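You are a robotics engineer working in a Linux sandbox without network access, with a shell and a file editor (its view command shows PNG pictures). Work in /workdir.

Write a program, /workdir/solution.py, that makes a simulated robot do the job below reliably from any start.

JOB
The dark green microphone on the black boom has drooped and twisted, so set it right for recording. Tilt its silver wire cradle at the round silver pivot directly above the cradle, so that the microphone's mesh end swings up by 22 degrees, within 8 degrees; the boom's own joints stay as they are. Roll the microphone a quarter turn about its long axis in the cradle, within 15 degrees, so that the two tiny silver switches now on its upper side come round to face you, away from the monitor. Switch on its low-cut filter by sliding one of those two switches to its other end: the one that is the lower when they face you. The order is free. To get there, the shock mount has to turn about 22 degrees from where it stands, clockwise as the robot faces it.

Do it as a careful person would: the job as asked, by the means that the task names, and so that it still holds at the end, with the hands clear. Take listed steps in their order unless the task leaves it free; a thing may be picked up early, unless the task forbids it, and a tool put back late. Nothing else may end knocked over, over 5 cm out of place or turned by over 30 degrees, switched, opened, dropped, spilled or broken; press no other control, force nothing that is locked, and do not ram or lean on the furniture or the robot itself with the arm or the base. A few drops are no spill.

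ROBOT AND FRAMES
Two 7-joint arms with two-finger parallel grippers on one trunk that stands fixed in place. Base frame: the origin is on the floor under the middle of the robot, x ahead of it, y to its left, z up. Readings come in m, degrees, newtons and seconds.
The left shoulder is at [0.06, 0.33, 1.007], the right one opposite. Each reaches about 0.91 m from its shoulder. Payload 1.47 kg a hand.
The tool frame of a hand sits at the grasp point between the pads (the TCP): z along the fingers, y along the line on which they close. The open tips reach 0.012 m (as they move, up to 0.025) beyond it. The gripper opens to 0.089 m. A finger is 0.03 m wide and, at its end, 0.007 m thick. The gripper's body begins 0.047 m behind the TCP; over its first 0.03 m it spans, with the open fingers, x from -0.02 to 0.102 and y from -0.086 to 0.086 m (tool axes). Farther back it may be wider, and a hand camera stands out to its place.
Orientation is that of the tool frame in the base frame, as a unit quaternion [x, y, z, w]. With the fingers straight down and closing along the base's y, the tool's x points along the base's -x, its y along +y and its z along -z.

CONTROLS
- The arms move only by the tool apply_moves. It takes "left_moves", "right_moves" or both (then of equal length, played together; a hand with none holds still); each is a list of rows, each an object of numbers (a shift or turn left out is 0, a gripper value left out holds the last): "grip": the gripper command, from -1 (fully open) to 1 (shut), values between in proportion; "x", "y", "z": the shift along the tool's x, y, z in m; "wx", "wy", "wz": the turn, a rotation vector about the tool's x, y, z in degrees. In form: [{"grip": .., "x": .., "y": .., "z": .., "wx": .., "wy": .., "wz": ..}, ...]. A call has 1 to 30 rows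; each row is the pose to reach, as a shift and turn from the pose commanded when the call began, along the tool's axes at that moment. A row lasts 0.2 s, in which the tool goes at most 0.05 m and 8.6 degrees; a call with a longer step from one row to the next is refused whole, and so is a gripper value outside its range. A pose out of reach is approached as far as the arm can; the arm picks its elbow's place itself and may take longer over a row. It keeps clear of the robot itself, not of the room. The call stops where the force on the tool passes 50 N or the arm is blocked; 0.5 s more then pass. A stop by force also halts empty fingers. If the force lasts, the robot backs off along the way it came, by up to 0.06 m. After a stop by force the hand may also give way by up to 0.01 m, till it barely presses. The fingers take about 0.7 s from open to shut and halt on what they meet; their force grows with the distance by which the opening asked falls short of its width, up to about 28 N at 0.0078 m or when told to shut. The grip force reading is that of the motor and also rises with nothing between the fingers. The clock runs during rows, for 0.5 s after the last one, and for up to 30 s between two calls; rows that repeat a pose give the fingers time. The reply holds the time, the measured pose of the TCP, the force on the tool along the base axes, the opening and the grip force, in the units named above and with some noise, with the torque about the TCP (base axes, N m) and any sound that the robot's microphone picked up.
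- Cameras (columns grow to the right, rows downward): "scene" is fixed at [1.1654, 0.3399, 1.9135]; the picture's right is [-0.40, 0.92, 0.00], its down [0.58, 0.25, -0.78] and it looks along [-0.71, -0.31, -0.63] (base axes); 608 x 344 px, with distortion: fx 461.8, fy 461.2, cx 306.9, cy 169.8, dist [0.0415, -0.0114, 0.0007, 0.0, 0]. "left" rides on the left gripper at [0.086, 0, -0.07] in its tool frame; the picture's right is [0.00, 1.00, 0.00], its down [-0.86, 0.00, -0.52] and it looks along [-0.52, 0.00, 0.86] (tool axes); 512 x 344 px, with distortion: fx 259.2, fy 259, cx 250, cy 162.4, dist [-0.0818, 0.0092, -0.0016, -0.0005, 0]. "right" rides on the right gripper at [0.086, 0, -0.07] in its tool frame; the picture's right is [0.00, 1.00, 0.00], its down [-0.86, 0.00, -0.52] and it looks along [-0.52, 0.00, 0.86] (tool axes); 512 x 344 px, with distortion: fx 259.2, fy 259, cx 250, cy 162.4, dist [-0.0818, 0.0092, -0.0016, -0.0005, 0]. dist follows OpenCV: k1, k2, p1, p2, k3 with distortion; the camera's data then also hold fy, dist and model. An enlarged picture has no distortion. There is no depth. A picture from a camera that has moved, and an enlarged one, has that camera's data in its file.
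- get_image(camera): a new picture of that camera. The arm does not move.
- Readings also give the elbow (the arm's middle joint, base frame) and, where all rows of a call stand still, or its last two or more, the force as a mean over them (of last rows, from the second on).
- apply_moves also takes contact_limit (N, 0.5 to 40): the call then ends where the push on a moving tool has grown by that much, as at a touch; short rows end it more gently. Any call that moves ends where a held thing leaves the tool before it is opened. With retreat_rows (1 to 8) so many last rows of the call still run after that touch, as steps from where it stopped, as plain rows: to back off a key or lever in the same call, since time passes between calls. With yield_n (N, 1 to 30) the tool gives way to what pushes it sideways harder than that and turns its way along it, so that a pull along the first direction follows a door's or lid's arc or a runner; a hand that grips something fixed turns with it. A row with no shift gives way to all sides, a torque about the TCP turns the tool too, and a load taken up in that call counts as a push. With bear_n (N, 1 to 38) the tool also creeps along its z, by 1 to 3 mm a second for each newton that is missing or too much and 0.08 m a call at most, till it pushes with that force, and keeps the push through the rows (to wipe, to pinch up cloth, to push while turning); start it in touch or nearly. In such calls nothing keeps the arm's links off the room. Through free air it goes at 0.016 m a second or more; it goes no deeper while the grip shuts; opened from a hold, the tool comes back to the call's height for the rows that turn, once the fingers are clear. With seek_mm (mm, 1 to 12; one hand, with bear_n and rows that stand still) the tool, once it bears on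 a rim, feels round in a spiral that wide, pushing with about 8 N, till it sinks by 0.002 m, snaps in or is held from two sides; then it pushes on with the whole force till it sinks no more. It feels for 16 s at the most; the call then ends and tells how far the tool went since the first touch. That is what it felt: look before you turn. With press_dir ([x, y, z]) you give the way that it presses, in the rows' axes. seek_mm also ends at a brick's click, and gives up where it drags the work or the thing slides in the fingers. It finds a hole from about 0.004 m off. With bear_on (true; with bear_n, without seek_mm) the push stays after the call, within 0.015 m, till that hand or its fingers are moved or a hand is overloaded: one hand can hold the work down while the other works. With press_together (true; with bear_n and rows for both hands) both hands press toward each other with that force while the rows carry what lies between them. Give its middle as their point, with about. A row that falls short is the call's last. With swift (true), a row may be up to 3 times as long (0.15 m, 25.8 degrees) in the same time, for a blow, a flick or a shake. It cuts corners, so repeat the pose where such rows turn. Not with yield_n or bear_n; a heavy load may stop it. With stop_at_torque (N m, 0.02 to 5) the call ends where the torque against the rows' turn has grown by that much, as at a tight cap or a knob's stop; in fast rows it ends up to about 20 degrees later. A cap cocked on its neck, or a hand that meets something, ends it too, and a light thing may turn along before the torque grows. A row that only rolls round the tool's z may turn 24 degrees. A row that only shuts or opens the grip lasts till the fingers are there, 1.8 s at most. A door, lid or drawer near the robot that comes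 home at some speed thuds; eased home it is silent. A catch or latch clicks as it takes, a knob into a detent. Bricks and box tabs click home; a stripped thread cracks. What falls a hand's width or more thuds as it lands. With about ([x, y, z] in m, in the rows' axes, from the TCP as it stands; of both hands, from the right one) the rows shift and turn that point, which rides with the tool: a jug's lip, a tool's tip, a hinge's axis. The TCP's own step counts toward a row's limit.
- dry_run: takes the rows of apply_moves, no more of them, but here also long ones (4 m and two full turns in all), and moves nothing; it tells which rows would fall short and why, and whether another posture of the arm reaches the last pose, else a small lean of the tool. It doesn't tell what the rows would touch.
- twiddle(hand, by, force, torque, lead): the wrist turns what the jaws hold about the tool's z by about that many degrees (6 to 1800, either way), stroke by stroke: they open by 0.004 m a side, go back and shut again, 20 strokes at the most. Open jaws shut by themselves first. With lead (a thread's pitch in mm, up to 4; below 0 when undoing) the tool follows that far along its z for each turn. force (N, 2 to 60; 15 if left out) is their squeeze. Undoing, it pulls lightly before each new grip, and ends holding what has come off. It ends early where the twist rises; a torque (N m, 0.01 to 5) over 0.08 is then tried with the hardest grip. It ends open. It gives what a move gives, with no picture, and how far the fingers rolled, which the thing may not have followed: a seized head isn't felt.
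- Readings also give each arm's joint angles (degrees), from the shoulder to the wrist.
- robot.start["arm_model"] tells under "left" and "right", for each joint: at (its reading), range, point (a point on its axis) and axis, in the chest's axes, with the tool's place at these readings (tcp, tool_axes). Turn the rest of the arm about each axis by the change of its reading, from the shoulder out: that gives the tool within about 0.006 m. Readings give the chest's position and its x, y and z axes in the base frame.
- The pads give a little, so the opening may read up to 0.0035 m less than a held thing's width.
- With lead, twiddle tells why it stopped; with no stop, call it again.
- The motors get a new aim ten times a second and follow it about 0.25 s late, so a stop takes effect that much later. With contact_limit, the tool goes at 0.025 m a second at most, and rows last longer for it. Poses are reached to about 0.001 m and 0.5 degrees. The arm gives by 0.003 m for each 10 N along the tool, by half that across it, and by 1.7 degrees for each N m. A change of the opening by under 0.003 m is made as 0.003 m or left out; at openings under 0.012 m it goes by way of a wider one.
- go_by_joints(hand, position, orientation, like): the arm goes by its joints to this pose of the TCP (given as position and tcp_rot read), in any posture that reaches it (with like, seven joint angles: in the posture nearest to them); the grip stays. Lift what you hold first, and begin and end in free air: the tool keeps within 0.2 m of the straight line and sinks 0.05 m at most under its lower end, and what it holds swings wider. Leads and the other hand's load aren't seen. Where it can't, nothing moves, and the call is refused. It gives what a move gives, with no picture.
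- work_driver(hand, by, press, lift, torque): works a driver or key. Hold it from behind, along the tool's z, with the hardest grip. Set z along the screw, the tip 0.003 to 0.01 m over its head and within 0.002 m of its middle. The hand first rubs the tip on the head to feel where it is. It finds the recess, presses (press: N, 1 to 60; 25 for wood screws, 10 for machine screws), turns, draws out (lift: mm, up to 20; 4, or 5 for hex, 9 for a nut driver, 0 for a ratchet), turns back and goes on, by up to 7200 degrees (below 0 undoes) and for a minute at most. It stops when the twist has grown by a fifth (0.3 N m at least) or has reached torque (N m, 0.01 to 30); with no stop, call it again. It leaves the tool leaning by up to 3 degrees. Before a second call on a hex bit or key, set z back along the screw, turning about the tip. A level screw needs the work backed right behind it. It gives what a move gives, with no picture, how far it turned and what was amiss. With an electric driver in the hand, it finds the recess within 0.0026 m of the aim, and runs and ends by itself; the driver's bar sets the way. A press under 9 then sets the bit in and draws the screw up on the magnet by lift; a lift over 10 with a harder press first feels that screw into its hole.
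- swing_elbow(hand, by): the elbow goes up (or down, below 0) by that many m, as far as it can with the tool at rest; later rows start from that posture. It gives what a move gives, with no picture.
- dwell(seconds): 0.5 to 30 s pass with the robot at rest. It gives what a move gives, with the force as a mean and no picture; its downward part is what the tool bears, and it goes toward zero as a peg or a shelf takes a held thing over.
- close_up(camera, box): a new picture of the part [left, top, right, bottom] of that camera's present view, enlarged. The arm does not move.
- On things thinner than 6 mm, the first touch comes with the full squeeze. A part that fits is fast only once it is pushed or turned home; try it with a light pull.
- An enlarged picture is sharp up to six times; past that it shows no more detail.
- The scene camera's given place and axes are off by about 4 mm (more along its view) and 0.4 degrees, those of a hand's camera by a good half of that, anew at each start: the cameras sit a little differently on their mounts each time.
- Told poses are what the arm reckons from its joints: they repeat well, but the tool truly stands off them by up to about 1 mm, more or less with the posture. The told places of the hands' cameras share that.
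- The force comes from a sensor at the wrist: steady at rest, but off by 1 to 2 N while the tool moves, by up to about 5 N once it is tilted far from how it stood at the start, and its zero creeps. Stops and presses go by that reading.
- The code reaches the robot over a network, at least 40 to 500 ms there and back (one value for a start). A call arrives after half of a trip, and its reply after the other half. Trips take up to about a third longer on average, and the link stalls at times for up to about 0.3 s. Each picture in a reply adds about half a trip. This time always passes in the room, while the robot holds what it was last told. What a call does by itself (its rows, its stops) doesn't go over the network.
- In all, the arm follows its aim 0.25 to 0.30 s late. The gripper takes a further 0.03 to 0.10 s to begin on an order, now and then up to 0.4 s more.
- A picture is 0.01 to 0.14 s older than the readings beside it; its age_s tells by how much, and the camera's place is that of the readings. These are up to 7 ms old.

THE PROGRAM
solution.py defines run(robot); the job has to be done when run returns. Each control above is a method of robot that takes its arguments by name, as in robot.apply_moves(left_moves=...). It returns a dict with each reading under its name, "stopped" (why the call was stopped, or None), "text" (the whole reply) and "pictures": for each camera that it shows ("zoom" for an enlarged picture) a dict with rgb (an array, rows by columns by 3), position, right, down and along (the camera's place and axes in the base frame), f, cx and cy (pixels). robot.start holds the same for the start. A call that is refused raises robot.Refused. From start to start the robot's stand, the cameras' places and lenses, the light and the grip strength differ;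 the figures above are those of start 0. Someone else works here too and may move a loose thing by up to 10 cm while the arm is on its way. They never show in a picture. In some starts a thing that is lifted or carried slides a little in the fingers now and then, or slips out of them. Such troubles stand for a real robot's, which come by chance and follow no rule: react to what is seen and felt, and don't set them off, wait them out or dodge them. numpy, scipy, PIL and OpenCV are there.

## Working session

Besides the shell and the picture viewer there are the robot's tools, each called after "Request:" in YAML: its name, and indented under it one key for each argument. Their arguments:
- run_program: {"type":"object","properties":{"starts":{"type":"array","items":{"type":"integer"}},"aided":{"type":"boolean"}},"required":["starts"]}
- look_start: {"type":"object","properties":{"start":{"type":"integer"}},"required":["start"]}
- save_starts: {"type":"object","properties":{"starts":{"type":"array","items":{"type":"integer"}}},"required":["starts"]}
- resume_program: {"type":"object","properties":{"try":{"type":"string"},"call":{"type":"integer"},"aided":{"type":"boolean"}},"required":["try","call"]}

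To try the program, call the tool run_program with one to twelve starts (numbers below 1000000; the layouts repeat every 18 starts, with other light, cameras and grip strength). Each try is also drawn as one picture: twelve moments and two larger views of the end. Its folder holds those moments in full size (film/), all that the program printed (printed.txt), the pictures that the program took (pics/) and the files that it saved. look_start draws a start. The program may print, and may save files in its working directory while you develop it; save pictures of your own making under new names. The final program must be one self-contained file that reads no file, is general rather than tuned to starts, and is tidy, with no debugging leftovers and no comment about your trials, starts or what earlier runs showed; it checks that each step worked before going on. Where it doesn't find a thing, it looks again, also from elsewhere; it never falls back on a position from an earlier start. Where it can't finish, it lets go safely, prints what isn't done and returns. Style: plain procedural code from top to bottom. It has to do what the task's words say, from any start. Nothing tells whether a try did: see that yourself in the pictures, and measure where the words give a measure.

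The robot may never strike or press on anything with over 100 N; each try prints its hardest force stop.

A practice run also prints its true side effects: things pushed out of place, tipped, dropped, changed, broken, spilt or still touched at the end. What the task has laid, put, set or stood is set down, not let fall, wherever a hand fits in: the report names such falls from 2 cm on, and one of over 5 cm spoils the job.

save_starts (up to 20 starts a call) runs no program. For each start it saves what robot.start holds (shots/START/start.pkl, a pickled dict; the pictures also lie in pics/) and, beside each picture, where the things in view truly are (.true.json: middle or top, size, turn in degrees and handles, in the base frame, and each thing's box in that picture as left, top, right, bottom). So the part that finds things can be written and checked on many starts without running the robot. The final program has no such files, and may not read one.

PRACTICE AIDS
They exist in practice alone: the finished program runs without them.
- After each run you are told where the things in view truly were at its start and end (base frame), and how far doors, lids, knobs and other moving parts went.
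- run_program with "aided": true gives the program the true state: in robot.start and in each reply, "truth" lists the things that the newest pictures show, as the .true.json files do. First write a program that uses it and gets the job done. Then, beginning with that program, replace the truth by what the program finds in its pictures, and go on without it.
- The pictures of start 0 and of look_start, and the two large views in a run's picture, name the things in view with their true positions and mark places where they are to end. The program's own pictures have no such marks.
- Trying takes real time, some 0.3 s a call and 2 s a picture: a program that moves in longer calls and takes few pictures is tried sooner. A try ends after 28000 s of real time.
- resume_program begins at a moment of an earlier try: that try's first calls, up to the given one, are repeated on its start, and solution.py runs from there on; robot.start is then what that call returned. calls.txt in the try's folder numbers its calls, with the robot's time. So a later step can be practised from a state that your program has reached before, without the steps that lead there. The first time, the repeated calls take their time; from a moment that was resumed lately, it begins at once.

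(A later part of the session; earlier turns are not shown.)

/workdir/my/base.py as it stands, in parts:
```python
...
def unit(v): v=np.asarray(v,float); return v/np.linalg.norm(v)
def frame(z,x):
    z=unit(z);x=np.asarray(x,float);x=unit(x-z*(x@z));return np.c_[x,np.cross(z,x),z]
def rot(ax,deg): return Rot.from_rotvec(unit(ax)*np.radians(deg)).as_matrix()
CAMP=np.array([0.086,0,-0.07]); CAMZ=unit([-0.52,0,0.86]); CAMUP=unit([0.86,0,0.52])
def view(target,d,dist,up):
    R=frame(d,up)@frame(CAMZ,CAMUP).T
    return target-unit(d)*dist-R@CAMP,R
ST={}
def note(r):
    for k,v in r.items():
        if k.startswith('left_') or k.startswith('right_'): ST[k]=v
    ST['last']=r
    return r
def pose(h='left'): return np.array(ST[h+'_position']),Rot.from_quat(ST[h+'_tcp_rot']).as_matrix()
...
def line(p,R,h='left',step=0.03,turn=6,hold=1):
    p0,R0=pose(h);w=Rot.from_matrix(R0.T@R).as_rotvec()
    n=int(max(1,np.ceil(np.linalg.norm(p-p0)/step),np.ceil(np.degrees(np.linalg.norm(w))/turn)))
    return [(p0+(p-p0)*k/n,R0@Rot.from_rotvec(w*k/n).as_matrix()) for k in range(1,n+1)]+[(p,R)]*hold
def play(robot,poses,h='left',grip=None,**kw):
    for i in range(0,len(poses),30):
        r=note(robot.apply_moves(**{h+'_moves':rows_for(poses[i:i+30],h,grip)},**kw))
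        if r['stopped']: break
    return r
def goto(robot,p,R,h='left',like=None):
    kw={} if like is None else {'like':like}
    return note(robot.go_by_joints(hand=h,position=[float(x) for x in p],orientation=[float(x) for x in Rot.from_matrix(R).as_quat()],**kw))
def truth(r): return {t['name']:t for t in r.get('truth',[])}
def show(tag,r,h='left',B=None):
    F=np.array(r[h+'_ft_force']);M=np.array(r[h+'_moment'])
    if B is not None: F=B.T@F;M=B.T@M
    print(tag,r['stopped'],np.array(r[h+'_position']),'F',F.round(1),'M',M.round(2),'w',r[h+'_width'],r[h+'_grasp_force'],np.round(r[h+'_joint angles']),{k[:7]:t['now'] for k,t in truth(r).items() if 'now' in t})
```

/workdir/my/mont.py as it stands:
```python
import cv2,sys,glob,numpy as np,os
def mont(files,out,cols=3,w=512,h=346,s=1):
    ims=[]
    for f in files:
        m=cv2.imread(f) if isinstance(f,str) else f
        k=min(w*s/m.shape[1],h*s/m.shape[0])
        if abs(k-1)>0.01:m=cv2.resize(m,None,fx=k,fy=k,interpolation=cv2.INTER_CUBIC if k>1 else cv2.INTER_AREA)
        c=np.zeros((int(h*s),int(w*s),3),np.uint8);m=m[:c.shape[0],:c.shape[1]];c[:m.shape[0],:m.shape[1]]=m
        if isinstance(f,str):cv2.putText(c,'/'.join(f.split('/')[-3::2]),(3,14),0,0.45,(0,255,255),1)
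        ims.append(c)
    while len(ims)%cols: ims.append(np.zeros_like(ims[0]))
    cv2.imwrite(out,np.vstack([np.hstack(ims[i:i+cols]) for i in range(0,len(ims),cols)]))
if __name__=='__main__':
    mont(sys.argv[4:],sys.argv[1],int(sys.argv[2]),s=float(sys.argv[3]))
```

Request:
run_program:
  starts: [0]
  aided: true

```text
start 0: the program ran to its end; ended at 35 s after 13 calls; force stops 0; side effects: none; picture: runs/007_start0/film.png
truly, at the start (base frame, m): shock mount middle [0.755, -0.095, 1.276], turned to 22.0 degrees (shut -25.0, open 25.0); microphone middle [0.728, -0.016, 1.165], turned to 90.0 degrees (shut -90.0, open 90.0)
truly, at the end (base frame, m): shock mount middle [0.752, -0.069, 1.274], turned to 1.5 degrees (shut -25.0, open 25.0); microphone middle [0.725, 0.045, 1.199], turned to 0.4 degrees (shut -90.0, open 90.0); low cut switch middle [0.701, 0.038, 1.201], slid to -0.003 (shut -0.003, open 0.003); pad switch middle [0.708, 0.049, 1.216], slid to -0.003 (shut -0.003, open 0.003); boom head middle [0.791, -0.087, 1.393], turned to -0.1 degrees (shut -25.0, open 25.0); microphone cable middle [0.772, -0.152, 1.374]; upper boom arm middle [0.798, -0.301, 1.35], turned to 0.5 degrees (shut -40.0, open 60.0)
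truly, parts that move: shock mount turns from -25 (shut) to 25 (open) degrees: 22 at the start, 1.5 to 22 on the way, 1.5 at the end; microphone turns from -90 (shut) to 90 (open) degrees: 90 at the start, -1.6 to 90 on the way, 0.4 at the end; boom head turns from -25 (shut) to 25 (open) degrees: -0 at the start, -0.1 to -0 on the way, -0.1 at the end; upper boom arm turns from -40 (shut) to 60 (open) degrees: 0 at the start, 0 to 0.5 on the way, 0.5 at the end; lower boom arm turns from -50 (shut) to 45 (open) degrees: 0 at the start, -0.3 to 0 on the way, -0.3 at the end; back arrow key slides from 0 (shut) to 4 (open) mm: -0 at the start, -0 to -0 on the way, -0 at the end; low cut switch slides from -3 (shut) to 3 (open) mm: -3 at the start, -3 to -3 on the way, -3 at the end; pad switch slides from -3 (shut) to 3 (open) mm: -3 at the start, -3 to -3 on the way, -3 at the end
 -0.0, 'upper b': 0.0, 'lower b': 0.0}
roll None [ 0.7338 -0.0361  1.1926] F [1.3 1.1 1.6] M [ 0.14 -0.1  -0.13] w 0.0452 27.6 [ 61.  28. -41.  86.  -9.   4. 175.] {'shock m': 22.0, 'microph': 42.6, 'boom he': -0.0, 'upper b': 0.1, 'lower b': -0.2}
open None [ 0.7332 -0.0371  1.1927] F [ 1.9 -0.6  0.8] M [ 0.03 -0.09 -0.19] w 0.0888 0.0 [ 61.  28. -41.  86.  -9.   5. 175.] {'shock m': 22.0, 'microph': 42.6, 'boom he': -0.0, 'upper b': 0.1, 'lower b': -0.2}
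ret None [ 0.7336 -0.036   1.1907] F [ 0.5 -0.4  0.9] M [ 0.1  -0.02 -0.08] w 0.0888 0.0 [ 14.  39.  12.  48.  32.  58. 120.] {'shock m': 22.0, 'microph': 42.6, 'boom he': -0.0, 'upper b': 0.1, 'lower b': -0.2, 'back ar': -0.0}
grip None [ 0.7334 -0.0359  1.1912] F [ 0.5 -0.8  0.5] M [ 0.1  -0.01 -0.07] w 0.044 28.2 [ 14.  38.  12.  48.  32.  58. 120.] {'shock m': 22.0, 'microph': 43.4, 'boom he': -0.1, 'upper b': 0.1, 'lower b': -0.2}
roll None [ 0.7339 -0.0351  1.1911] F [1.7 1.  1.8] M [ 0.14 -0.12 -0.18] w 0.0436 27.1 [ 62.  28. -43.  86.  -4.   4. 172.] {'shock m': 22.0, 'microph': -1.6, 'boom he': -0.1, 'upper b': 0.2, 'lower b': -0.3}
tilt None [0.7293 0.0161 1.2161] F [ 0.1 -2.8 -3.2] M [ 0.96  0.49 -0.33] w 0.044 28.4 [ 64.  24. -47.  83.  -2.  22. 147.] {'shock m': 1.5, 'microph': 0.3, 'boom he': -0.1, 'upper b': 0.5}
open None [0.7297 0.0165 1.2152] F [ 2.  -0.   0.5] M [ 0.02 -0.11 -0.12] w 0.0888 0.1 [ 64.  24. -47.  83.  -3.  22. 147.] {'shock m': 1.5, 'microph': 0.4, 'boom he': -0.1, 'upper b': 0.5}
back None [0.6267 0.0347 1.2746] F [ 2.  -0.4  0.9] M [ 0.03 -0.16 -0.17] w 0.0888 0.0 [ 95.  -2. -62.  95. -42.  34. 170.] {'shock m': 1.5, 'microph': 0.4, 'boom he': -0.1, 'upper b': 0.5}
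{'name': 'microphone', 'centre': [0.725, 0.045, 1.199], 'handles': [[0.73, 0.018, 1.215]], 'moves': 'turns', 'axis': [-0.14, 0.84, -0.52], 'pivot': [0.738, -0.032, 1.246], 'now': 0.4, 'shut_open': [-90.0, 90.0]} {'name': 'low cut switch', 'centre': [0.701, 0.038, 1.201], 'handles': [[0.699, 0.038, 1.201]], 'moves': 'slides', 'axis': [0.04, 0.53, 0.85], 'now': -0.003, 'shut_open': [-0.003, 0.003]} {'name': 'pad switch', 'centre': [0.708, 0.049, 1.216], 'handles': [[0.706, 0.05, 1.218]], 'moves': 'slides', 'axis': [0.77, 0.43, 0.48], 'now': -0.003, 'shut_open': [-0.003, 0.003]} {'name': 'shock mount', 'centre': [0.752, -0.069, 1.274], 'handles': [[0.718, -0.07, 1.306]], 'moves': 'turns', 'axis': [-0.98, -0.14, 0.15], 'pivot': [0.78, -0.064, 1.341], 'now': 1.5, 'shut_open': [-25.0, 25.0]}
every row is in reach
```

```bash
cd /workdir/my; cat ../runs/007_start0/calls.txt | tail -4; cat > e5.py <<'EOF'
def run(robot):
    r=note(robot.dwell(seconds=0.5))
    m=unit([-0.14, 0.84, -0.52]);Q=np.array([0.738, -0.032, 1.246]);y=unit([0.04, 0.53, 0.85]);n=unit(np.cross(y,m));n*=-np.sign(n[0])
    S=Q+0.092*m
    R0=frame(-n,m);z=R0[:,2];y=R0[:,1]*np.sign(R0[:,1]@y)
    def st(tag,r):
        r2=note(robot.dwell(seconds=0.6))
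        print(tag,(r['stopped'] or '')[:18],(R0.T@(pose()[0]-S)*1000).round(1),(R0.T@np.array(r2['left_mean force'])).round(2),np.round(r['left_joint angles']),{k[:7]:t['now'] for k,t in truth(r).items() if 'now' in t},[l for l in r['text'].split('\n') if 'sound' in l or 'click' in l or 'hear' in l])
    st('go',play(robot,line(S-0.1*z,R0),grip=1))
    robot.close_up(camera='left',box=[200,100,300,168])
    st('in',play(robot,line(S-0.06*z-0.015*y,R0,hold=1)))
    st('down',play(robot,line(S-0.047*z-0.015*y,R0,step=0.005,hold=2)))
    for k in range(9):
        p,R=pose()
        r=play(robot,[(p+0.0015*y,R)]*2);st('push',r)
    p,R=pose()
    st('back',play(robot,line(p-0.004*y,R)))
    st('back',play(robot,line(S-0.1*z,R0)))
    robot.close_up(camera='left',box=[200,100,300,168])
EOF
cat base.py e5.py > ../solution.py
```

```text
10 32.0 s apply_moves
11 33.8 s apply_moves
12 34.1 s get_image
13 34.5 s dry_run
```

Request:
resume_program:
  try: "007_start0"
  call: 13
  aided: true

```text
start 0: the program ran to its end; ended at 77 s after 31 calls; force stops 0; side effects: none; picture: runs/008_start0/film.png
truly, at the start (base frame, m): shock mount middle [0.755, -0.095, 1.276], turned to 22.0 degrees (shut -25.0, open 25.0); microphone middle [0.728, -0.016, 1.165], turned to 90.0 degrees (shut -90.0, open 90.0)
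truly, at the end (base frame, m): shock mount middle [0.753, -0.069, 1.275], turned to 1.7 degrees (shut -25.0, open 25.0); microphone middle [0.726, 0.044, 1.199], turned to 8.7 degrees (shut -90.0, open 90.0); low cut switch middle [0.703, 0.043, 1.208], slid to 0.003 (shut -0.003, open 0.003); pad switch middle [0.711, 0.05, 1.218], slid to -0.003 (shut -0.003, open 0.003); boom head middle [0.792, -0.087, 1.393], turned to -0.2 degrees (shut -25.0, open 25.0); microphone cable middle [0.772, -0.152, 1.375]; upper boom arm middle [0.798, -0.301, 1.35], turned to 0.6 degrees (shut -40.0, open 60.0)
truly, parts that move: shock mount turns from -25 (shut) to 25 (open) degrees: 22 at the start, 1.5 to 22 on the way, 1.7 at the end; microphone turns from -90 (shut) to 90 (open) degrees: 90 at the start, -1.6 to 90 on the way, 8.7 at the end; boom head turns from -25 (shut) to 25 (open) degrees: -0 at the start, -0.2 to -0 on the way, -0.2 at the end; upper boom arm turns from -40 (shut) to 60 (open) degrees: 0 at the start, 0 to 0.6 on the way, 0.6 at the end; lower boom arm turns from -50 (shut) to 45 (open) degrees: 0 at the start, -0.3 to 0 on the way, -0.3 at the end; back arrow key slides from 0 (shut) to 4 (open) mm: -0 at the start, -0 to -0 on the way, -0 at the end; low cut switch slides from -3 (shut) to 3 (open) mm: -3 at the start, -3 to 3 on the way, 3 at the end; pad switch slides from -3 (shut) to 3 (open) mm: -3 at the start, -3 to -3 on the way, -3 at the end
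1, 'upper b': 0.5} []
in  [  0.2 -15.7 -60.1] [ 0.55 -0.5  -2.94] [-78. -57.  86. 111.   9.  -2. 170.] {'shock m': 1.5, 'microph': 0.4, 'low cut': -0.003, 'pad swi': -0.003, 'boom he': -0.1, 'upper b': 0.5} []
down  [ -1.  -14.8 -47.4] [ 0.54 -0.39 -2.97] [-81. -57.  87. 108.  12.  -2. 167.] {'shock m': 1.5, 'microph': 0.4, 'low cut': -0.003, 'pad swi': -0.003, 'boom he': -0.1, 'upper b': 0.5} []
push  [ -0.3 -13.3 -46.8] [ 0.49 -0.31 -3.25] [-81. -57.  87. 108.  12.  -2. 167.] {'shock m': 1.5, 'microph': 0.4, 'low cut': -0.003, 'pad swi': -0.003, 'boom he': -0.1, 'upper b': 0.5} []
push  [ -1.1 -11.8 -46.8] [ 0.38 -0.69 -2.79] [-81. -57.  88. 108.  16.  -2. 164.] {'shock m': 1.5, 'microph': 0.4, 'low cut': -0.003, 'pad swi': -0.003, 'boom he': -0.1, 'upper b': 0.5} []
push  [ -0.8 -10.3 -47.2] [ 0.83 -0.95 -2.89] [-81. -57.  88. 108.  18.  -2. 161.] {'shock m': 1.6, 'microph': 0.5, 'low cut': -0.0018, 'pad swi': -0.003, 'boom he': -0.1, 'upper b': 0.5} []
push  [ -0.3  -8.9 -46.7] [ 0.39 -0.51 -3.03] [-81. -57.  88. 108.  21.  -2. 159.] {'shock m': 1.6, 'microph': 0.5, 'low cut': 0.001, 'pad swi': -0.003, 'boom he': -0.1, 'upper b': 0.5} []
push  [ -0.4  -6.6 -47.2] [ 0.54 -0.14 -2.8 ] [-81. -57.  88. 108.  21.  -2. 158.] {'shock m': 1.6, 'microph': 0.5, 'low cut': 0.003, 'pad swi': -0.003, 'boom he': -0.1, 'upper b': 0.5} ['heard: click']
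push  [ -1.3  -5.8 -47.4] [ 0.86 -0.77 -2.81] [-81. -57.  88. 108.  21.  -2. 158.] {'shock m': 1.6, 'microph': 0.5, 'low cut': 0.003, 'pad swi': -0.003, 'boom he': -0.1, 'upper b': 0.5} []
push  [ -1.   -5.  -46.6] [-0.32 -2.23 -3.09] [-81. -57.  88. 108.  21.  -2. 158.] {'shock m': 1.7, 'microph': 1.7, 'low cut': 0.003, 'pad swi': -0.003, 'boom he': -0.2, 'upper b': 0.5} []
push  [ -1.2  -2.8 -47.3] [ 1.42 -2.21 -2.38] [-81. -56.  88. 108.  21.  -2. 158.] {'shock m': 1.7, 'microph': 6.5, 'low cut': 0.003, 'pad swi': -0.003, 'boom he': -0.2, 'upper b': 0.5} []
push  [ -0.7  -1.8 -46.7] [-0.28 -2.32 -3.06] [-81. -56.  88. 108.  21.  -2. 158.] {'shock m': 1.7, 'microph': 8.6, 'low cut': 0.003, 'pad swi': -0.003, 'boom he': -0.2, 'upper b': 0.5} []
back  [ -0.2  -5.2 -47. ] [ 0.73 -0.15 -2.96] [-81. -57.  88. 108.  21.  -2. 158.] {'shock m': 1.7, 'microph': 8.7, 'low cut': 0.003, 'pad swi': -0.003, 'boom he': -0.2, 'upper b': 0.6} []
back  [  -0.7    0.2 -100.2] [ 0.47 -0.17 -3.11] [-69. -57.  81. 116.  22.  -0. 156.] {'shock m': 1.7, 'microph': 8.7, 'low cut': 0.003, 'pad swi': -0.003, 'boom he': -0.2, 'upper b': 0.6} []
```

```bash
cd /workdir; d=$(ls -d runs/* | tail -1); python3 my/mont.py my/a.png 2 1.2 $(ls $d/pics/*zoom.png)
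```

```text
(no output)
```

View /workdir/my/a.png

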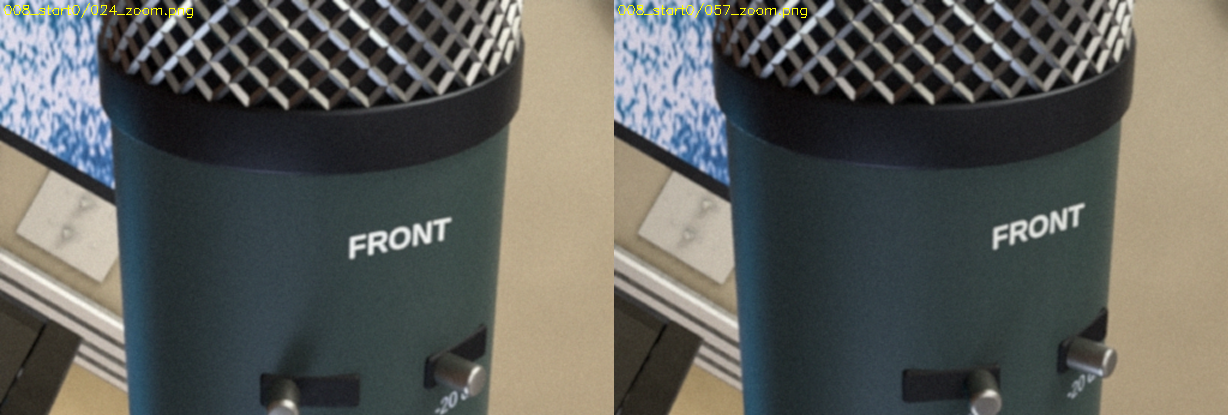

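View /workdir/runs/008_start0/film.png

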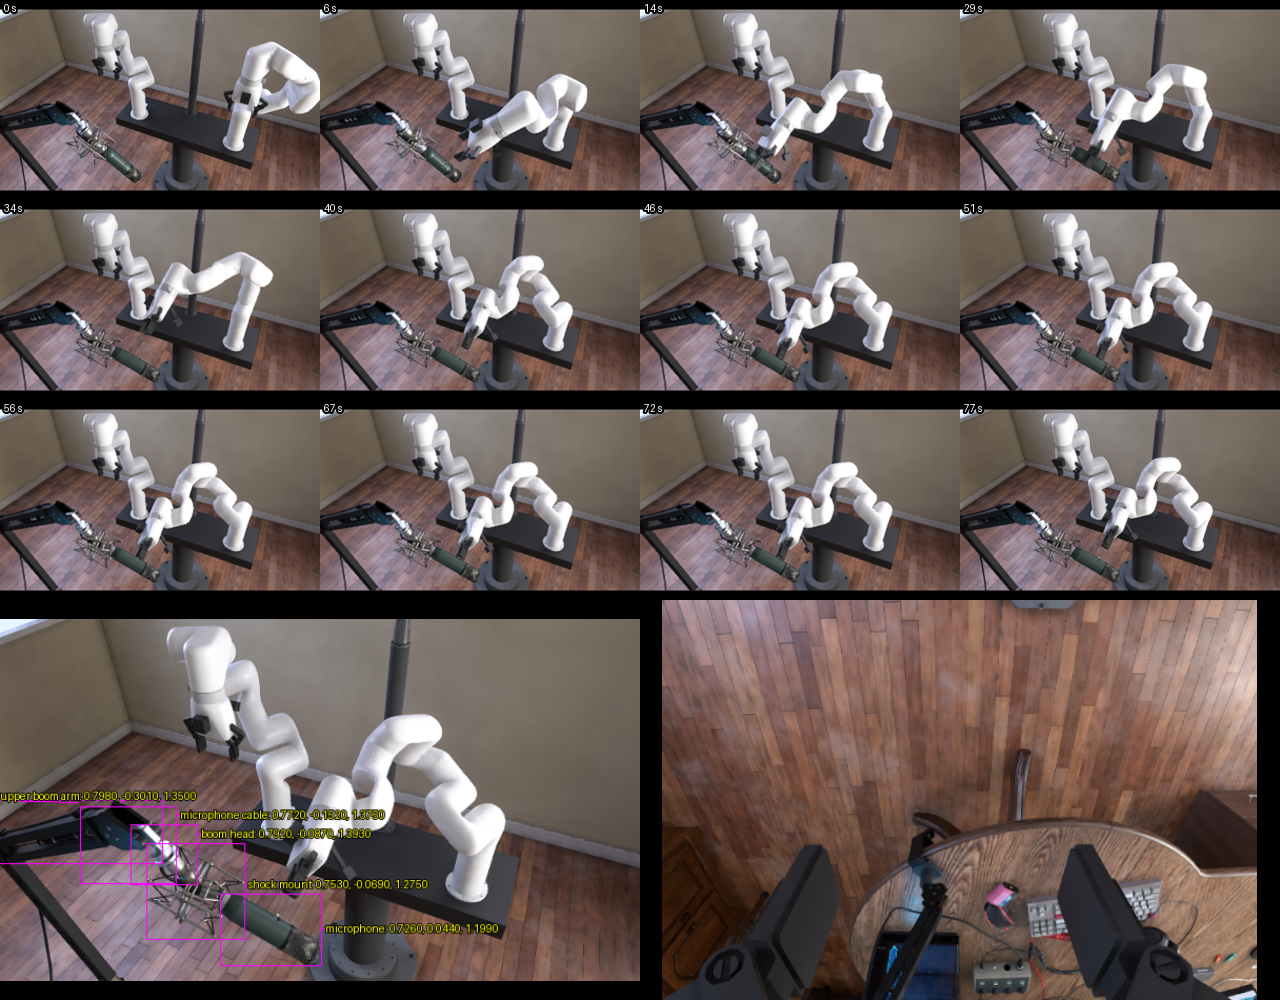

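```bash
cd /workdir/my; cat > e6.py <<'EOF'
CMD={}
def go(robot,poses,grip=None,**kw):
    for i in range(0,len(poses),30):
        p0,R0=CMD['pose'];rows=[]
        for p,R in poses[i:i+30]:
            row=dict(zip(('x','y','z','wx','wy','wz'),map(float,np.r_[R0.T@(p-p0),np.degrees(Rot.from_matrix(R0.T@R).as_rotvec())])))
            if grip is not None: row['grip']=grip
            rows.append(row)
        r=note(robot.apply_moves(left_moves=rows,**kw));CMD['pose']=poses[i:i+30][-1]
        if r['stopped']: CMD['pose']=pose();break
    return r
def path(p0,R0,p,R,step=0.025,turn=5):
    w=Rot.from_matrix(R0.T@R).as_rotvec()
    n=int(max(1,np.ceil(np.linalg.norm(p-p0)/step),np.ceil(np.degrees(np.linalg.norm(w))/turn)))
    return [(p0+(p-p0)*k/n,R0@Rot.from_rotvec(w*k/n).as_matrix()) for k in range(1,n+1)]
def to(robot,p,R,grip=None,**kw): return go(robot,path(*CMD['pose'],p,R,**kw)+[(p,R)],grip)
def run(robot):
    note(robot.start);T=truth(robot.start)
    log=[('start',robot.start['pictures'],T,dict(ST,last=None))]
    mic=T['microphone'];sm=T['shock mount']
    a=unit(sm['axis']);m=unit(mic['axis']);Q=np.array(mic['pivot']);P=np.array(sm['pivot'])
    u=unit(np.cross(m,a));u*=np.sign(u[2])
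    def shot(tag,h='left',pts=None,box=None):
        if pts is not None:
            p,R=pose();c=robot.start['pictures']['left']
            Rc=R@np.c_[[0,1,0],-CAMUP,CAMZ];X=(np.array(pts)-p-R@CAMP)@Rc
            uv=X[:,:2]/X[:,2:]*c['f']+[c['cx'],c['cy']]
            box=[int(v) for v in np.r_[np.maximum(uv.min(0)-8,0),uv.max(0)+8]]
        r=robot.get_image(camera=h) if box is None else robot.close_up(camera=h,box=box)
        log.append((tag,r['pictures'],truth(r),dict(ST,last=None)));return r
    def sh(tag,r):
        p,R=pose();pc,Rc=CMD['pose']
        print(tag,r['stopped'],'err',(Rc.T@(p-pc)*1000).round(1),np.degrees(Rot.from_matrix(Rc.T@R).as_rotvec()).round(1),np.round(r['left_joint angles']),r['left_width'],{k[:7]:t['now'] for k,t in truth(r).items() if 'now' in t and k[:4]!='back'},'click' in r['text'])
    def at(th,s,d):
        R=rot(m,-th)@frame(-u,m);return Q+s*m-d*R[:,2],R
    def body():
        R=pose()[1];return [Q+s*m+k*0.026*R[:,1]-j*0.025*R[:,2] for s in (0.025,0.125) for k in (-1,1) for j in (0,1)]
    c=np.array([0.72,0,1.2])
    e=np.array([0.36,-0.28,1.36]);show('r',goto(robot,*view(c,c-e,np.linalg.norm(c-e),[0,0,1]),h='right'),h='right');shot('lookR','right')
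    e=np.array([0.40,0.30,1.28]);pp=view(c,c-e,np.linalg.norm(c-e),[0,0.4,-1]);show('l',goto(robot,*pp,like=[20,-10,0,90,40,40,115]));shot('lookL')
    CMD['pose']=pp
    def survey(tag,ths):
        for th in ths:
            sh(tag,to(robot,*at(th,0.07,0.125)))
            if tag=='A': shot(tag+'full')
            shot(tag,pts=body())
    survey('A',(55,20))
    for k in range(3):
        sh('in',to(robot,*at(20,0.058,0.0)))
        sh('grip',go(robot,[CMD['pose']],grip=1))
        sh('roll',go(robot,[at(20+j*30/10,0.058,0) for j in list(range(1,11))+[10]]))
        sh('open',go(robot,[CMD['pose']],grip=-1))
    sh('out',to(robot,*at(50,0.058,0.06)))
    survey('B',(25,60))
    sh('pre',to(robot,*at(52,0.058,0.06)))
    sh('in',to(robot,*at(52,0.058,0.0)))
    sh('grip',go(robot,[CMD['pose']],grip=1))
    p,R=CMD['pose']
    sh('tilt',go(robot,[(P+rot(a,-j*22/12)@(p-P),rot(a,-j*22/12-min(j,2)*1.5)@R) for j in list(range(1,13))+[12]]))
    sh('relax',to(robot,CMD['pose'][0],rot(a,-22)@R))
    sh('open',go(robot,[CMD['pose']],grip=-1))
    Tt=rot(a,-22);m=Tt@m;u=Tt@u;Q=P+Tt@(Q-P)
    sh('out',to(robot,*at(52,0.058,0.06)))
    survey('C',(50,93))
    T=log[-1][2];Q=np.array(T['microphone']['pivot'])
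    R=at(93,0,0)[1];y=R[:,1];Sw=Q+0.092*m
    pin=[Sw-0.026*R[:,2]+0.006*(i*y+j*m) for i in (-1,1) for j in (-1,1)]
    shot('pin0',pts=pin)
    sh('shut',to(robot,at(93,0.092,0.065)[0]-0.016*y,R,grip=1))
    sh('down',to(robot,at(93,0.092,0.0475)[0]-0.016*y,R,step=0.006))
    sh('push',to(robot,at(93,0.092,0.0475)[0]-0.006*y,R,step=0.0025))
    sh('off',to(robot,at(93,0.092,0.06)[0]-0.009*y,R))
    sh('back',to(robot,*at(93,0.07,0.09)))
    sh('back',to(robot,*at(93,0.07,0.125),grip=-1))
    shot('pin1',pts=pin);shot('D',pts=body())
    pickle.dump(log,open('log.pkl','wb'))
EOF
cat base.py e6.py > ../solution.py
```

```text
(no output)
```

Request:
run_program:
  starts: [3]
  aided: true

```text
start 3: the program crashed; ended at 0 s after 1 calls; force stops 0; side effects: none; picture: runs/009_start3/film.png
truly, at the start (base frame, m): shock mount middle [0.755, -0.095, 1.276], turned to 22.0 degrees (shut -25.0, open 25.0); microphone middle [0.728, -0.016, 1.165], turned to 90.0 degrees (shut -90.0, open 90.0)
truly, at the end (base frame, m): shock mount middle [0.755, -0.095, 1.276], turned to 22.0 degrees (shut -25.0, open 25.0); microphone middle [0.728, -0.016, 1.165], turned to 90.0 degrees (shut -90.0, open 90.0)
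truly, parts that move: shock mount turns from -25 (shut) to 25 (open) degrees: 22 at the start, 22 to 22 on the way, 22 at the end; microphone turns from -90 (shut) to 90 (open) degrees: 90 at the start, 90 to 90 on the way, 90 at the end
Traceback (most recent call last):
  File "solution.py", line 82, in run
    e=np.array([0.36,-0.28,1.36]);show('r',goto(robot,*view(c,c-e,np.linalg.norm(c-e),[0,0,1]),h='right'),h='right');shot('lookR','right')
                                           ~~~~^^^^^^^^^^^^^^^^^^^^^^^^^^^^^^^^^^^^^^^^^^^^^^^^^^^^^^^^^^
  File "solution.py", line 38, in goto
    return note(robot.go_by_joints(hand=h,position=[float(x) for x in p],orientation=[float(x) for x in Rot.from_matrix(R).as_quat()],**kw))
                ~~~~~~~~~~~~~~~~~~^^^^^^^^^^^^^^^^^^^^^^^^^^^^^^^^^^^^^^^^^^^^^^^^^^^^^^^^^^^^^^^^^^^^^^^^^^^^^^^^^^^^^^^^^^^^^^^^^^^^^^^^^
Refused: it found no way there; nothing moved
```

```bash
cd /workdir; d=$(ls -d runs/* | tail -1); head -22 $d/printed.txt | cut -c1-190; python3 my/mont.py my/a.png 4 0.9 $(ls $d/pics/*.png | tail -n +4)
```

```text
Traceback (most recent call last):
  File "solution.py", line 82, in run
    e=np.array([0.36,-0.28,1.36]);show('r',goto(robot,*view(c,c-e,np.linalg.norm(c-e),[0,0,1]),h='right'),h='right');shot('lookR','right')
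                                           ~~~~^^^^^^^^^^^^^^^^^^^^^^^^^^^^^^^^^^^^^^^^^^^^^^^^^^^^^^^^^^
  File "solution.py", line 38, in goto
    return note(robot.go_by_joints(hand=h,position=[float(x) for x in p],orientation=[float(x) for x in Rot.from_matrix(R).as_quat()],**kw))
                ~~~~~~~~~~~~~~~~~~^^^^^^^^^^^^^^^^^^^^^^^^^^^^^^^^^^^^^^^^^^^^^^^^^^^^^^^^^^^^^^^^^^^^^^^^^^^^^^^^^^^^^^^^^^^^^^^^^^^^^^^^^
Refused: it found no way there; nothing movedTraceback (most recent call last):
  File "/workdir/my/mont.py", line 14, in <module>
    mont(sys.argv[4:],sys.argv[1],int(sys.argv[2]),s=float(sys.argv[3]))
    ~~~~^^^^^^^^^^^^^^^^^^^^^^^^^^^^^^^^^^^^^^^^^^^^^^^^^^^^^^^^^^^^^^^^
  File "/workdir/my/mont.py", line 12, in mont
    cv2.imwrite(out,np.vstack([np.hstack(ims[i:i+cols]) for i in range(0,len(ims),cols)]))
                    ~~~~~~~~~^^^^^^^^^^^^^^^^^^^^^^^^^^^^^^^^^^^^^^^^^^^^^^^^^^^^^^^^^^^^
    return _nx.concatenate(arrs, 0, dtype=dtype, casting=casting)
           ~~~~~~~~~~~~~~~^^^^^^^^^^^^^^^^^^^^^^^^^^^^^^^^^^^^^^^
ValueError: need at least one array to concatenate
```

View /workdir/my/a.png

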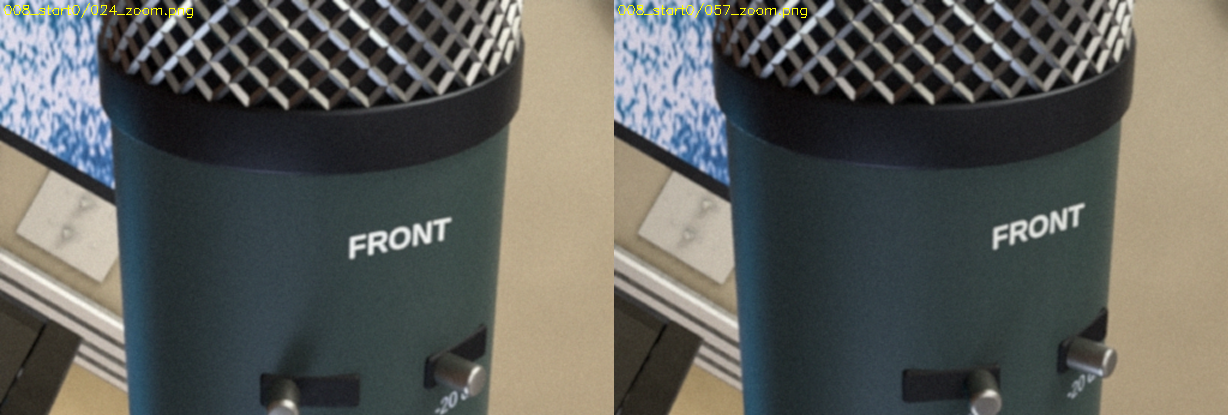

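```bash
cd /workdir/my; sed -i 's/np.linalg.norm(c-e),\[0,0,1\]),h=.right.)/np.linalg.norm(c-e),[0,0,-1]),h="right")/; s/e=np.array(\[0.36,-0.28,1.36\])/e=np.array([0.38,-0.28,1.33])/' e6.py; cat base.py e6.py > ../solution.py
```

```text
(no output)
```

Request:
run_program:
  starts: [3]
  aided: true

```text
start 3: the program ran to its end; ended at 78 s after 47 calls; force stops 0; side effects: none; picture: runs/010_start3/film.png
truly, at the start (base frame, m): shock mount middle [0.755, -0.095, 1.276], turned to 22.0 degrees (shut -25.0, open 25.0); microphone middle [0.728, -0.016, 1.165], turned to 90.0 degrees (shut -90.0, open 90.0)
truly, at the end (base frame, m): shock mount middle [0.753, -0.07, 1.273], turned to 1.1 degrees (shut -25.0, open 25.0); microphone middle [0.726, 0.044, 1.198], turned to 1.1 degrees (shut -90.0, open 90.0); low cut switch middle [0.702, 0.04, 1.205], slid to 0.003 (shut -0.003, open 0.003); pad switch middle [0.708, 0.048, 1.216], slid to -0.003 (shut -0.003, open 0.003); boom head middle [0.792, -0.089, 1.391], turned to -0.3 degrees (shut -25.0, open 25.0); microphone cable middle [0.772, -0.154, 1.373]; upper boom arm middle [0.798, -0.303, 1.349], turned to 0.2 degrees (shut -40.0, open 60.0)
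truly, parts that move: shock mount turns from -25 (shut) to 25 (open) degrees: 22 at the start, 1.1 to 22.1 on the way, 1.1 at the end; microphone turns from -90 (shut) to 90 (open) degrees: 90 at the start, -0.1 to 90 on the way, 1.1 at the end; upper boom arm turns from -40 (shut) to 60 (open) degrees: 0 at the start, 0 to 0.2 on the way, 0.2 at the end; boom head turns from -25 (shut) to 25 (open) degrees: -0 at the start, -0.3 to -0 on the way, -0.3 at the end; low cut switch slides from -3 (shut) to 3 (open) mm: -3 at the start, -3 to 3 on the way, 3 at the end; pad switch slides from -3 (shut) to 3 (open) mm: -3 at the start, -3 to -3 on the way, -3 at the end; lower boom arm turns from -50 (shut) to 45 (open) degrees: 0 at the start, 0 to 0 on the way, -0 at the end; function key slides from 0 (shut) to 4 (open) mm: -0 at the start, -0 to -0 on the way, -0 at the end
-0.0, 'functio': -0.0, 'alt gra': -0.0, 'menu ke': -0.0, 'second ': -0.0} False
tilt None err [-1.1 -1.   1. ] [ 0.3  0.1 -1.9] [-123.  -27.  138.   71.   16.   39.  130.] 0.0455 {'shock m': 1.1, 'microph': 2.4, 'low cut': -0.003, 'pad swi': -0.003, 'boom he': -0.3, 'upper b': 0.2} False
relax None err [-0.5 -0.8  1.2] [ 0.   0.1 -0.3] [-122.  -26.  138.   74.   18.   36.  129.] 0.0453 {'shock m': 1.1, 'microph': 1.0, 'low cut': -0.003, 'pad swi': -0.003, 'boom he': -0.3, 'upper b': 0.2} False
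open None err [ 0.7 -0.3 -0. ] [ 0.1  0.  -0. ] [-122.  -25.  138.   74.   18.   36.  128.] 0.0888 {'shock m': 1.1, 'microph': 1.0, 'low cut': -0.003, 'pad swi': -0.003, 'boom he': -0.3, 'upper b': 0.2} False
out None err [ 0.6 -0.4  0.1] [ 0.1  0.1 -0.1] [-114.  -15.  134.   81.    8.   37.  134.] 0.0888 {'shock m': 1.1, 'microph': 1.0, 'low cut': -0.003, 'pad swi': -0.003, 'boom he': -0.3, 'upper b': 0.2} False
C None err [ 0.5 -0.   0.3] [-0.1  0.2  0.1] [-106.   -3.  130.   85.   -4.   43.  138.] 0.0888 {'shock m': 1.1, 'microph': 1.0, 'low cut': -0.003, 'pad swi': -0.003, 'boom he': -0.3, 'upper b': 0.2} False
C None err [ 0.3 -0.1  0.3] [ 0.1  0.  -0. ] [-69. -72.  77. 112.  51.  10. 138.] 0.0888 {'shock m': 1.1, 'microph': 1.0, 'low cut': -0.003, 'pad swi': -0.003, 'boom he': -0.3, 'upper b': 0.2} False
shut None err [-0.  -0.   0.4] [ 0.1  0.1 -0.1] [-79. -68.  85. 106.  52.   3. 136.] 0.0 {'shock m': 1.1, 'microph': 1.0, 'low cut': -0.003, 'pad swi': -0.003, 'boom he': -0.3, 'upper b': 0.2} False
down None err [0.1 0.2 0.1] [0.1 0.1 0.2] [-82. -68.  87. 104.  52.   2. 135.] 0.0 {'shock m': 1.1, 'microph': 1.0, 'low cut': -0.003, 'pad swi': -0.003, 'boom he': -0.3, 'upper b': 0.2} False
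push None err [ 0.5  0.2 -0.1] [ 0.1  0.1 -0.1] [-82. -66.  87. 104.  52.   2. 134.] 0.0 {'shock m': 1.1, 'microph': 1.1, 'low cut': 0.003, 'pad swi': -0.003, 'boom he': -0.3, 'upper b': 0.2} True
off None err [-0.1  0.1  0.3] [0.1 0.1 0.2] [-80. -67.  85. 106.  52.   3. 135.] 0.0 {'shock m': 1.1, 'microph': 1.1, 'low cut': 0.003, 'pad swi': -0.003, 'boom he': -0.3, 'upper b': 0.2} False
back None err [-0.   0.4 -0.1] [ 0.1  0.1 -0.1] [-76. -70.  80. 106.  51.   9. 137.] 0.0 {'shock m': 1.1, 'microph': 1.1, 'low cut': 0.003, 'pad swi': -0.003, 'boom he': -0.3, 'upper b': 0.2} False
back None err [0.5 0.4 0.2] [ 0.1 -0.   0. ] [-69. -72.  77. 112.  51.  10. 137.] 0.0888 {'shock m': 1.1, 'microph': 1.1, 'low cut': 0.003, 'pad swi': -0.003, 'boom he': -0.3, 'upper b': 0.2} False
```

```bash
cd /workdir; d=$(ls -d runs/* | tail -1); head -26 $d/printed.txt | cut -c1-190; python3 my/mont.py my/a.png 4 0.9 $(ls $d/pics/*.png | tail -n +4)
```

```text
r None [ 0.4656 -0.2096  1.3362] F [ 0.  -0.1 -0.4] M [ 0.04 -0.01  0.  ] w 0.0888 0.0 [-11. -27.   9.  97.  32.  76. 141.] {'shock m': 22.0, 'microph': 90.0, 'upper b': 0.0, 'boom he': -0.0
l None [0.4732 0.2179 1.2965] F [ 0.1  0.6 -0.2] M [-0.07  0.   -0.05] w 0.0888 0.0 [ -5. -36.   6. 116.  32.  57. 122.] {'shock m': 22.0, 'microph': 90.0, 'upper b': 0.0, 'boom he': -0.0}
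A None err [-0.1  0.   0.4] [-0.   0.2 -0.2] [-30.  -3.  57. 108. -12.  10. 166.] 0.0888 {'shock m': 22.0, 'microph': 90.0, 'boom he': -0.0, 'upper b': 0.0} False
A None err [-0.2 -0.2 -0.3] [ 0.2  0.  -0.1] [-21.  26.  51.  65.  16.  58. 125.] 0.0888 {'shock m': 22.0, 'microph': 90.0, 'low cut': -0.003, 'pad swi': -0.003, 'boom he': -0.0, 'upper b': 
in None err [-0.6 -0.3  0.4] [ 0.   0.1 -0.2] [ -0.  41.  42.  52.   5.  51. 131.] 0.0888 {'shock m': 22.0, 'microph': 90.0, 'low cut': -0.003, 'pad swi': -0.003, 'boom he': -0.0, 'upper b':
grip None err [-0.7 -0.3  0.3] [ 0.   0.1 -0.2] [ -0.  41.  42.  52.   5.  51. 131.] 0.0453 {'shock m': 22.0, 'microph': 89.8, 'low cut': -0.003, 'pad swi': -0.003, 'boom he': -0.0, 'upper b
roll None err [-0.7 -0.3  0. ] [ 0.1 -0.2 -0.1] [ 14.  24.  18.  82. -17.  14. 164.] 0.0453 {'shock m': 22.0, 'microph': 60.0, 'low cut': -0.003, 'pad swi': -0.003, 'boom he': -0.0, 'upper b
open None err [-0.1  0.3 -0.1] [ 0.  -0.  -0.2] [ 14.  24.  18.  82. -17.  14. 164.] 0.0888 {'shock m': 22.0, 'microph': 60.0, 'low cut': -0.003, 'pad swi': -0.003, 'boom he': -0.0, 'upper b
in None err [ 0.1 -0.2  0.2] [0.  0.2 0.1] [ -1.  41.  44.  52.   4.  51. 131.] 0.0888 {'shock m': 22.0, 'microph': 60.0, 'low cut': -0.003, 'pad swi': -0.003, 'boom he': -0.0, 'upper b': 0.
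grip None err [-0.2 -0.2 -0. ] [0.  0.2 0.1] [ -1.  41.  44.  52.   4.  51. 131.] 0.0453 {'shock m': 22.0, 'microph': 60.1, 'low cut': -0.003, 'pad swi': -0.003, 'boom he': -0.1, 'upper b': 
roll None err [-0.4 -0.1  0. ] [-0.   0.  -0.1] [ 15.  24.  16.  82. -16.  14. 163.] 0.0453 {'shock m': 22.0, 'microph': 30.0, 'low cut': -0.003, 'pad swi': -0.003, 'boom he': -0.1, 'upper b
open None err [0.1 0.3 0.1] [-0.   0.  -0.1] [ 15.  24.  16.  82. -16.  14. 163.] 0.0883 {'shock m': 22.0, 'microph': 30.1, 'low cut': -0.003, 'pad swi': -0.003, 'boom he': -0.1, 'upper b': 
in None err [ 0.6 -0.2  0.5] [0.1 0.1 0.1] [ -1.  42.  45.  52.   3.  51. 131.] 0.0883 {'shock m': 22.0, 'microph': 30.1, 'low cut': -0.003, 'pad swi': -0.003, 'boom he': -0.1, 'upper b': 0.
grip None err [ 0.1 -0.2  0.3] [0.2 0.  0. ] [ -1.  42.  45.  52.   4.  51. 131.] 0.0453 {'shock m': 22.1, 'microph': 30.2, 'low cut': -0.003, 'pad swi': -0.003, 'boom he': -0.1, 'upper b': 
roll None err [-0.2  0.1  0.5] [-0.1 -0.2 -0.1] [ 14.  24.  17.  82. -17.  14. 164.] 0.0453 {'shock m': 22.1, 'microph': -0.1, 'low cut': -0.003, 'pad swi': -0.003, 'boom he': -0.2, 'upper b
open None err [-0.2 -0.1  0.2] [-0.   0.2 -0. ] [ 14.  24.  17.  82. -17.  14. 164.] 0.0888 {'shock m': 22.1, 'microph': -0.0, 'low cut': -0.003, 'pad swi': -0.003, 'boom he': -0.2, 'upper b
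out None err [ 0.3 -0.2 -0. ] [-0.2  0.1 -0. ] [ 10.  12.  20.  93. -11.  14. 160.] 0.0888 {'shock m': 22.1, 'microph': -0.0, 'low cut': -0.003, 'pad swi': -0.003, 'boom he': -0.2, 'upper b'
B None err [ 0.1 -0.2 -0.5] [ 0.  -0.1  0.1] [-16.  16.  40.  75.  26.  51. 120.] 0.0888 {'shock m': 22.1, 'microph': -0.0, 'low cut': -0.003, 'pad swi': -0.003, 'boom he': -0.2, 'upper b': 
B None err [ 0.6  0.1 -0.1] [ 0.2 -0.   0.2] [-51. -10.  76. 110. -15.   7. 174.] 0.0888 {'shock m': 22.1, 'microph': -0.0, 'low cut': -0.003, 'pad swi': -0.003, 'boom he': -0.2, 'upper b': 
pre None err [ 0.3 -0.4 -0. ] [-0.2  0.2  0. ] [-113.  -15.  138.   94.   22.   13.  139.] 0.0888 {'shock m': 22.1, 'microph': -0.0, 'low cut': -0.003, 'pad swi': -0.003, 'boom he': -0.2, 'u
in None err [0.2 0.  0.2] [-0.2  0.1  0.1] [-123.  -27.  146.   81.   33.   15.  133.] 0.0888 {'shock m': 22.1, 'microph': -0.0, 'low cut': -0.003, 'pad swi': -0.003, 'boom he': -0.2, 'upper
grip None err [-0.2 -0.2 -0.2] [ 0.1 -0.1  0.1] [-124.  -27.  146.   81.   33.   15.  132.] 0.0453 {'shock m': 22.0, 'microph': 0.3, 'low cut': -0.003, 'pad swi': -0.003, 'boom he': -0.3, 'u
tilt None err [-1.1 -1.   1. ] [ 0.3  0.1 -1.9] [-123.  -27.  138.   71.   16.   39.  130.] 0.0455 {'shock m': 1.1, 'microph': 2.4, 'low cut': -0.003, 'pad swi': -0.003, 'boom he': -0.3, 'up
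relax None err [-0.5 -0.8  1.2] [ 0.   0.1 -0.3] [-122.  -26.  138.   74.   18.   36.  129.] 0.0453 {'shock m': 1.1, 'microph': 1.0, 'low cut': -0.003, 'pad swi': -0.003, 'boom he': -0.3, 'u
open None err [ 0.7 -0.3 -0. ] [ 0.1  0.  -0. ] [-122.  -25.  138.   74.   18.   36.  128.] 0.0888 {'shock m': 1.1, 'microph': 1.0, 'low cut': -0.003, 'pad swi': -0.003, 'boom he': -0.3, 'up
out None err [ 0.6 -0.4  0.1] [ 0.1  0.1 -0.1] [-114.  -15.  134.   81.    8.   37.  134.] 0.0888 {'shock m': 1.1, 'microph': 1.0, 'low cut': -0.003, 'pad swi': -0.003, 'boom he': -0.3, 'upp
```

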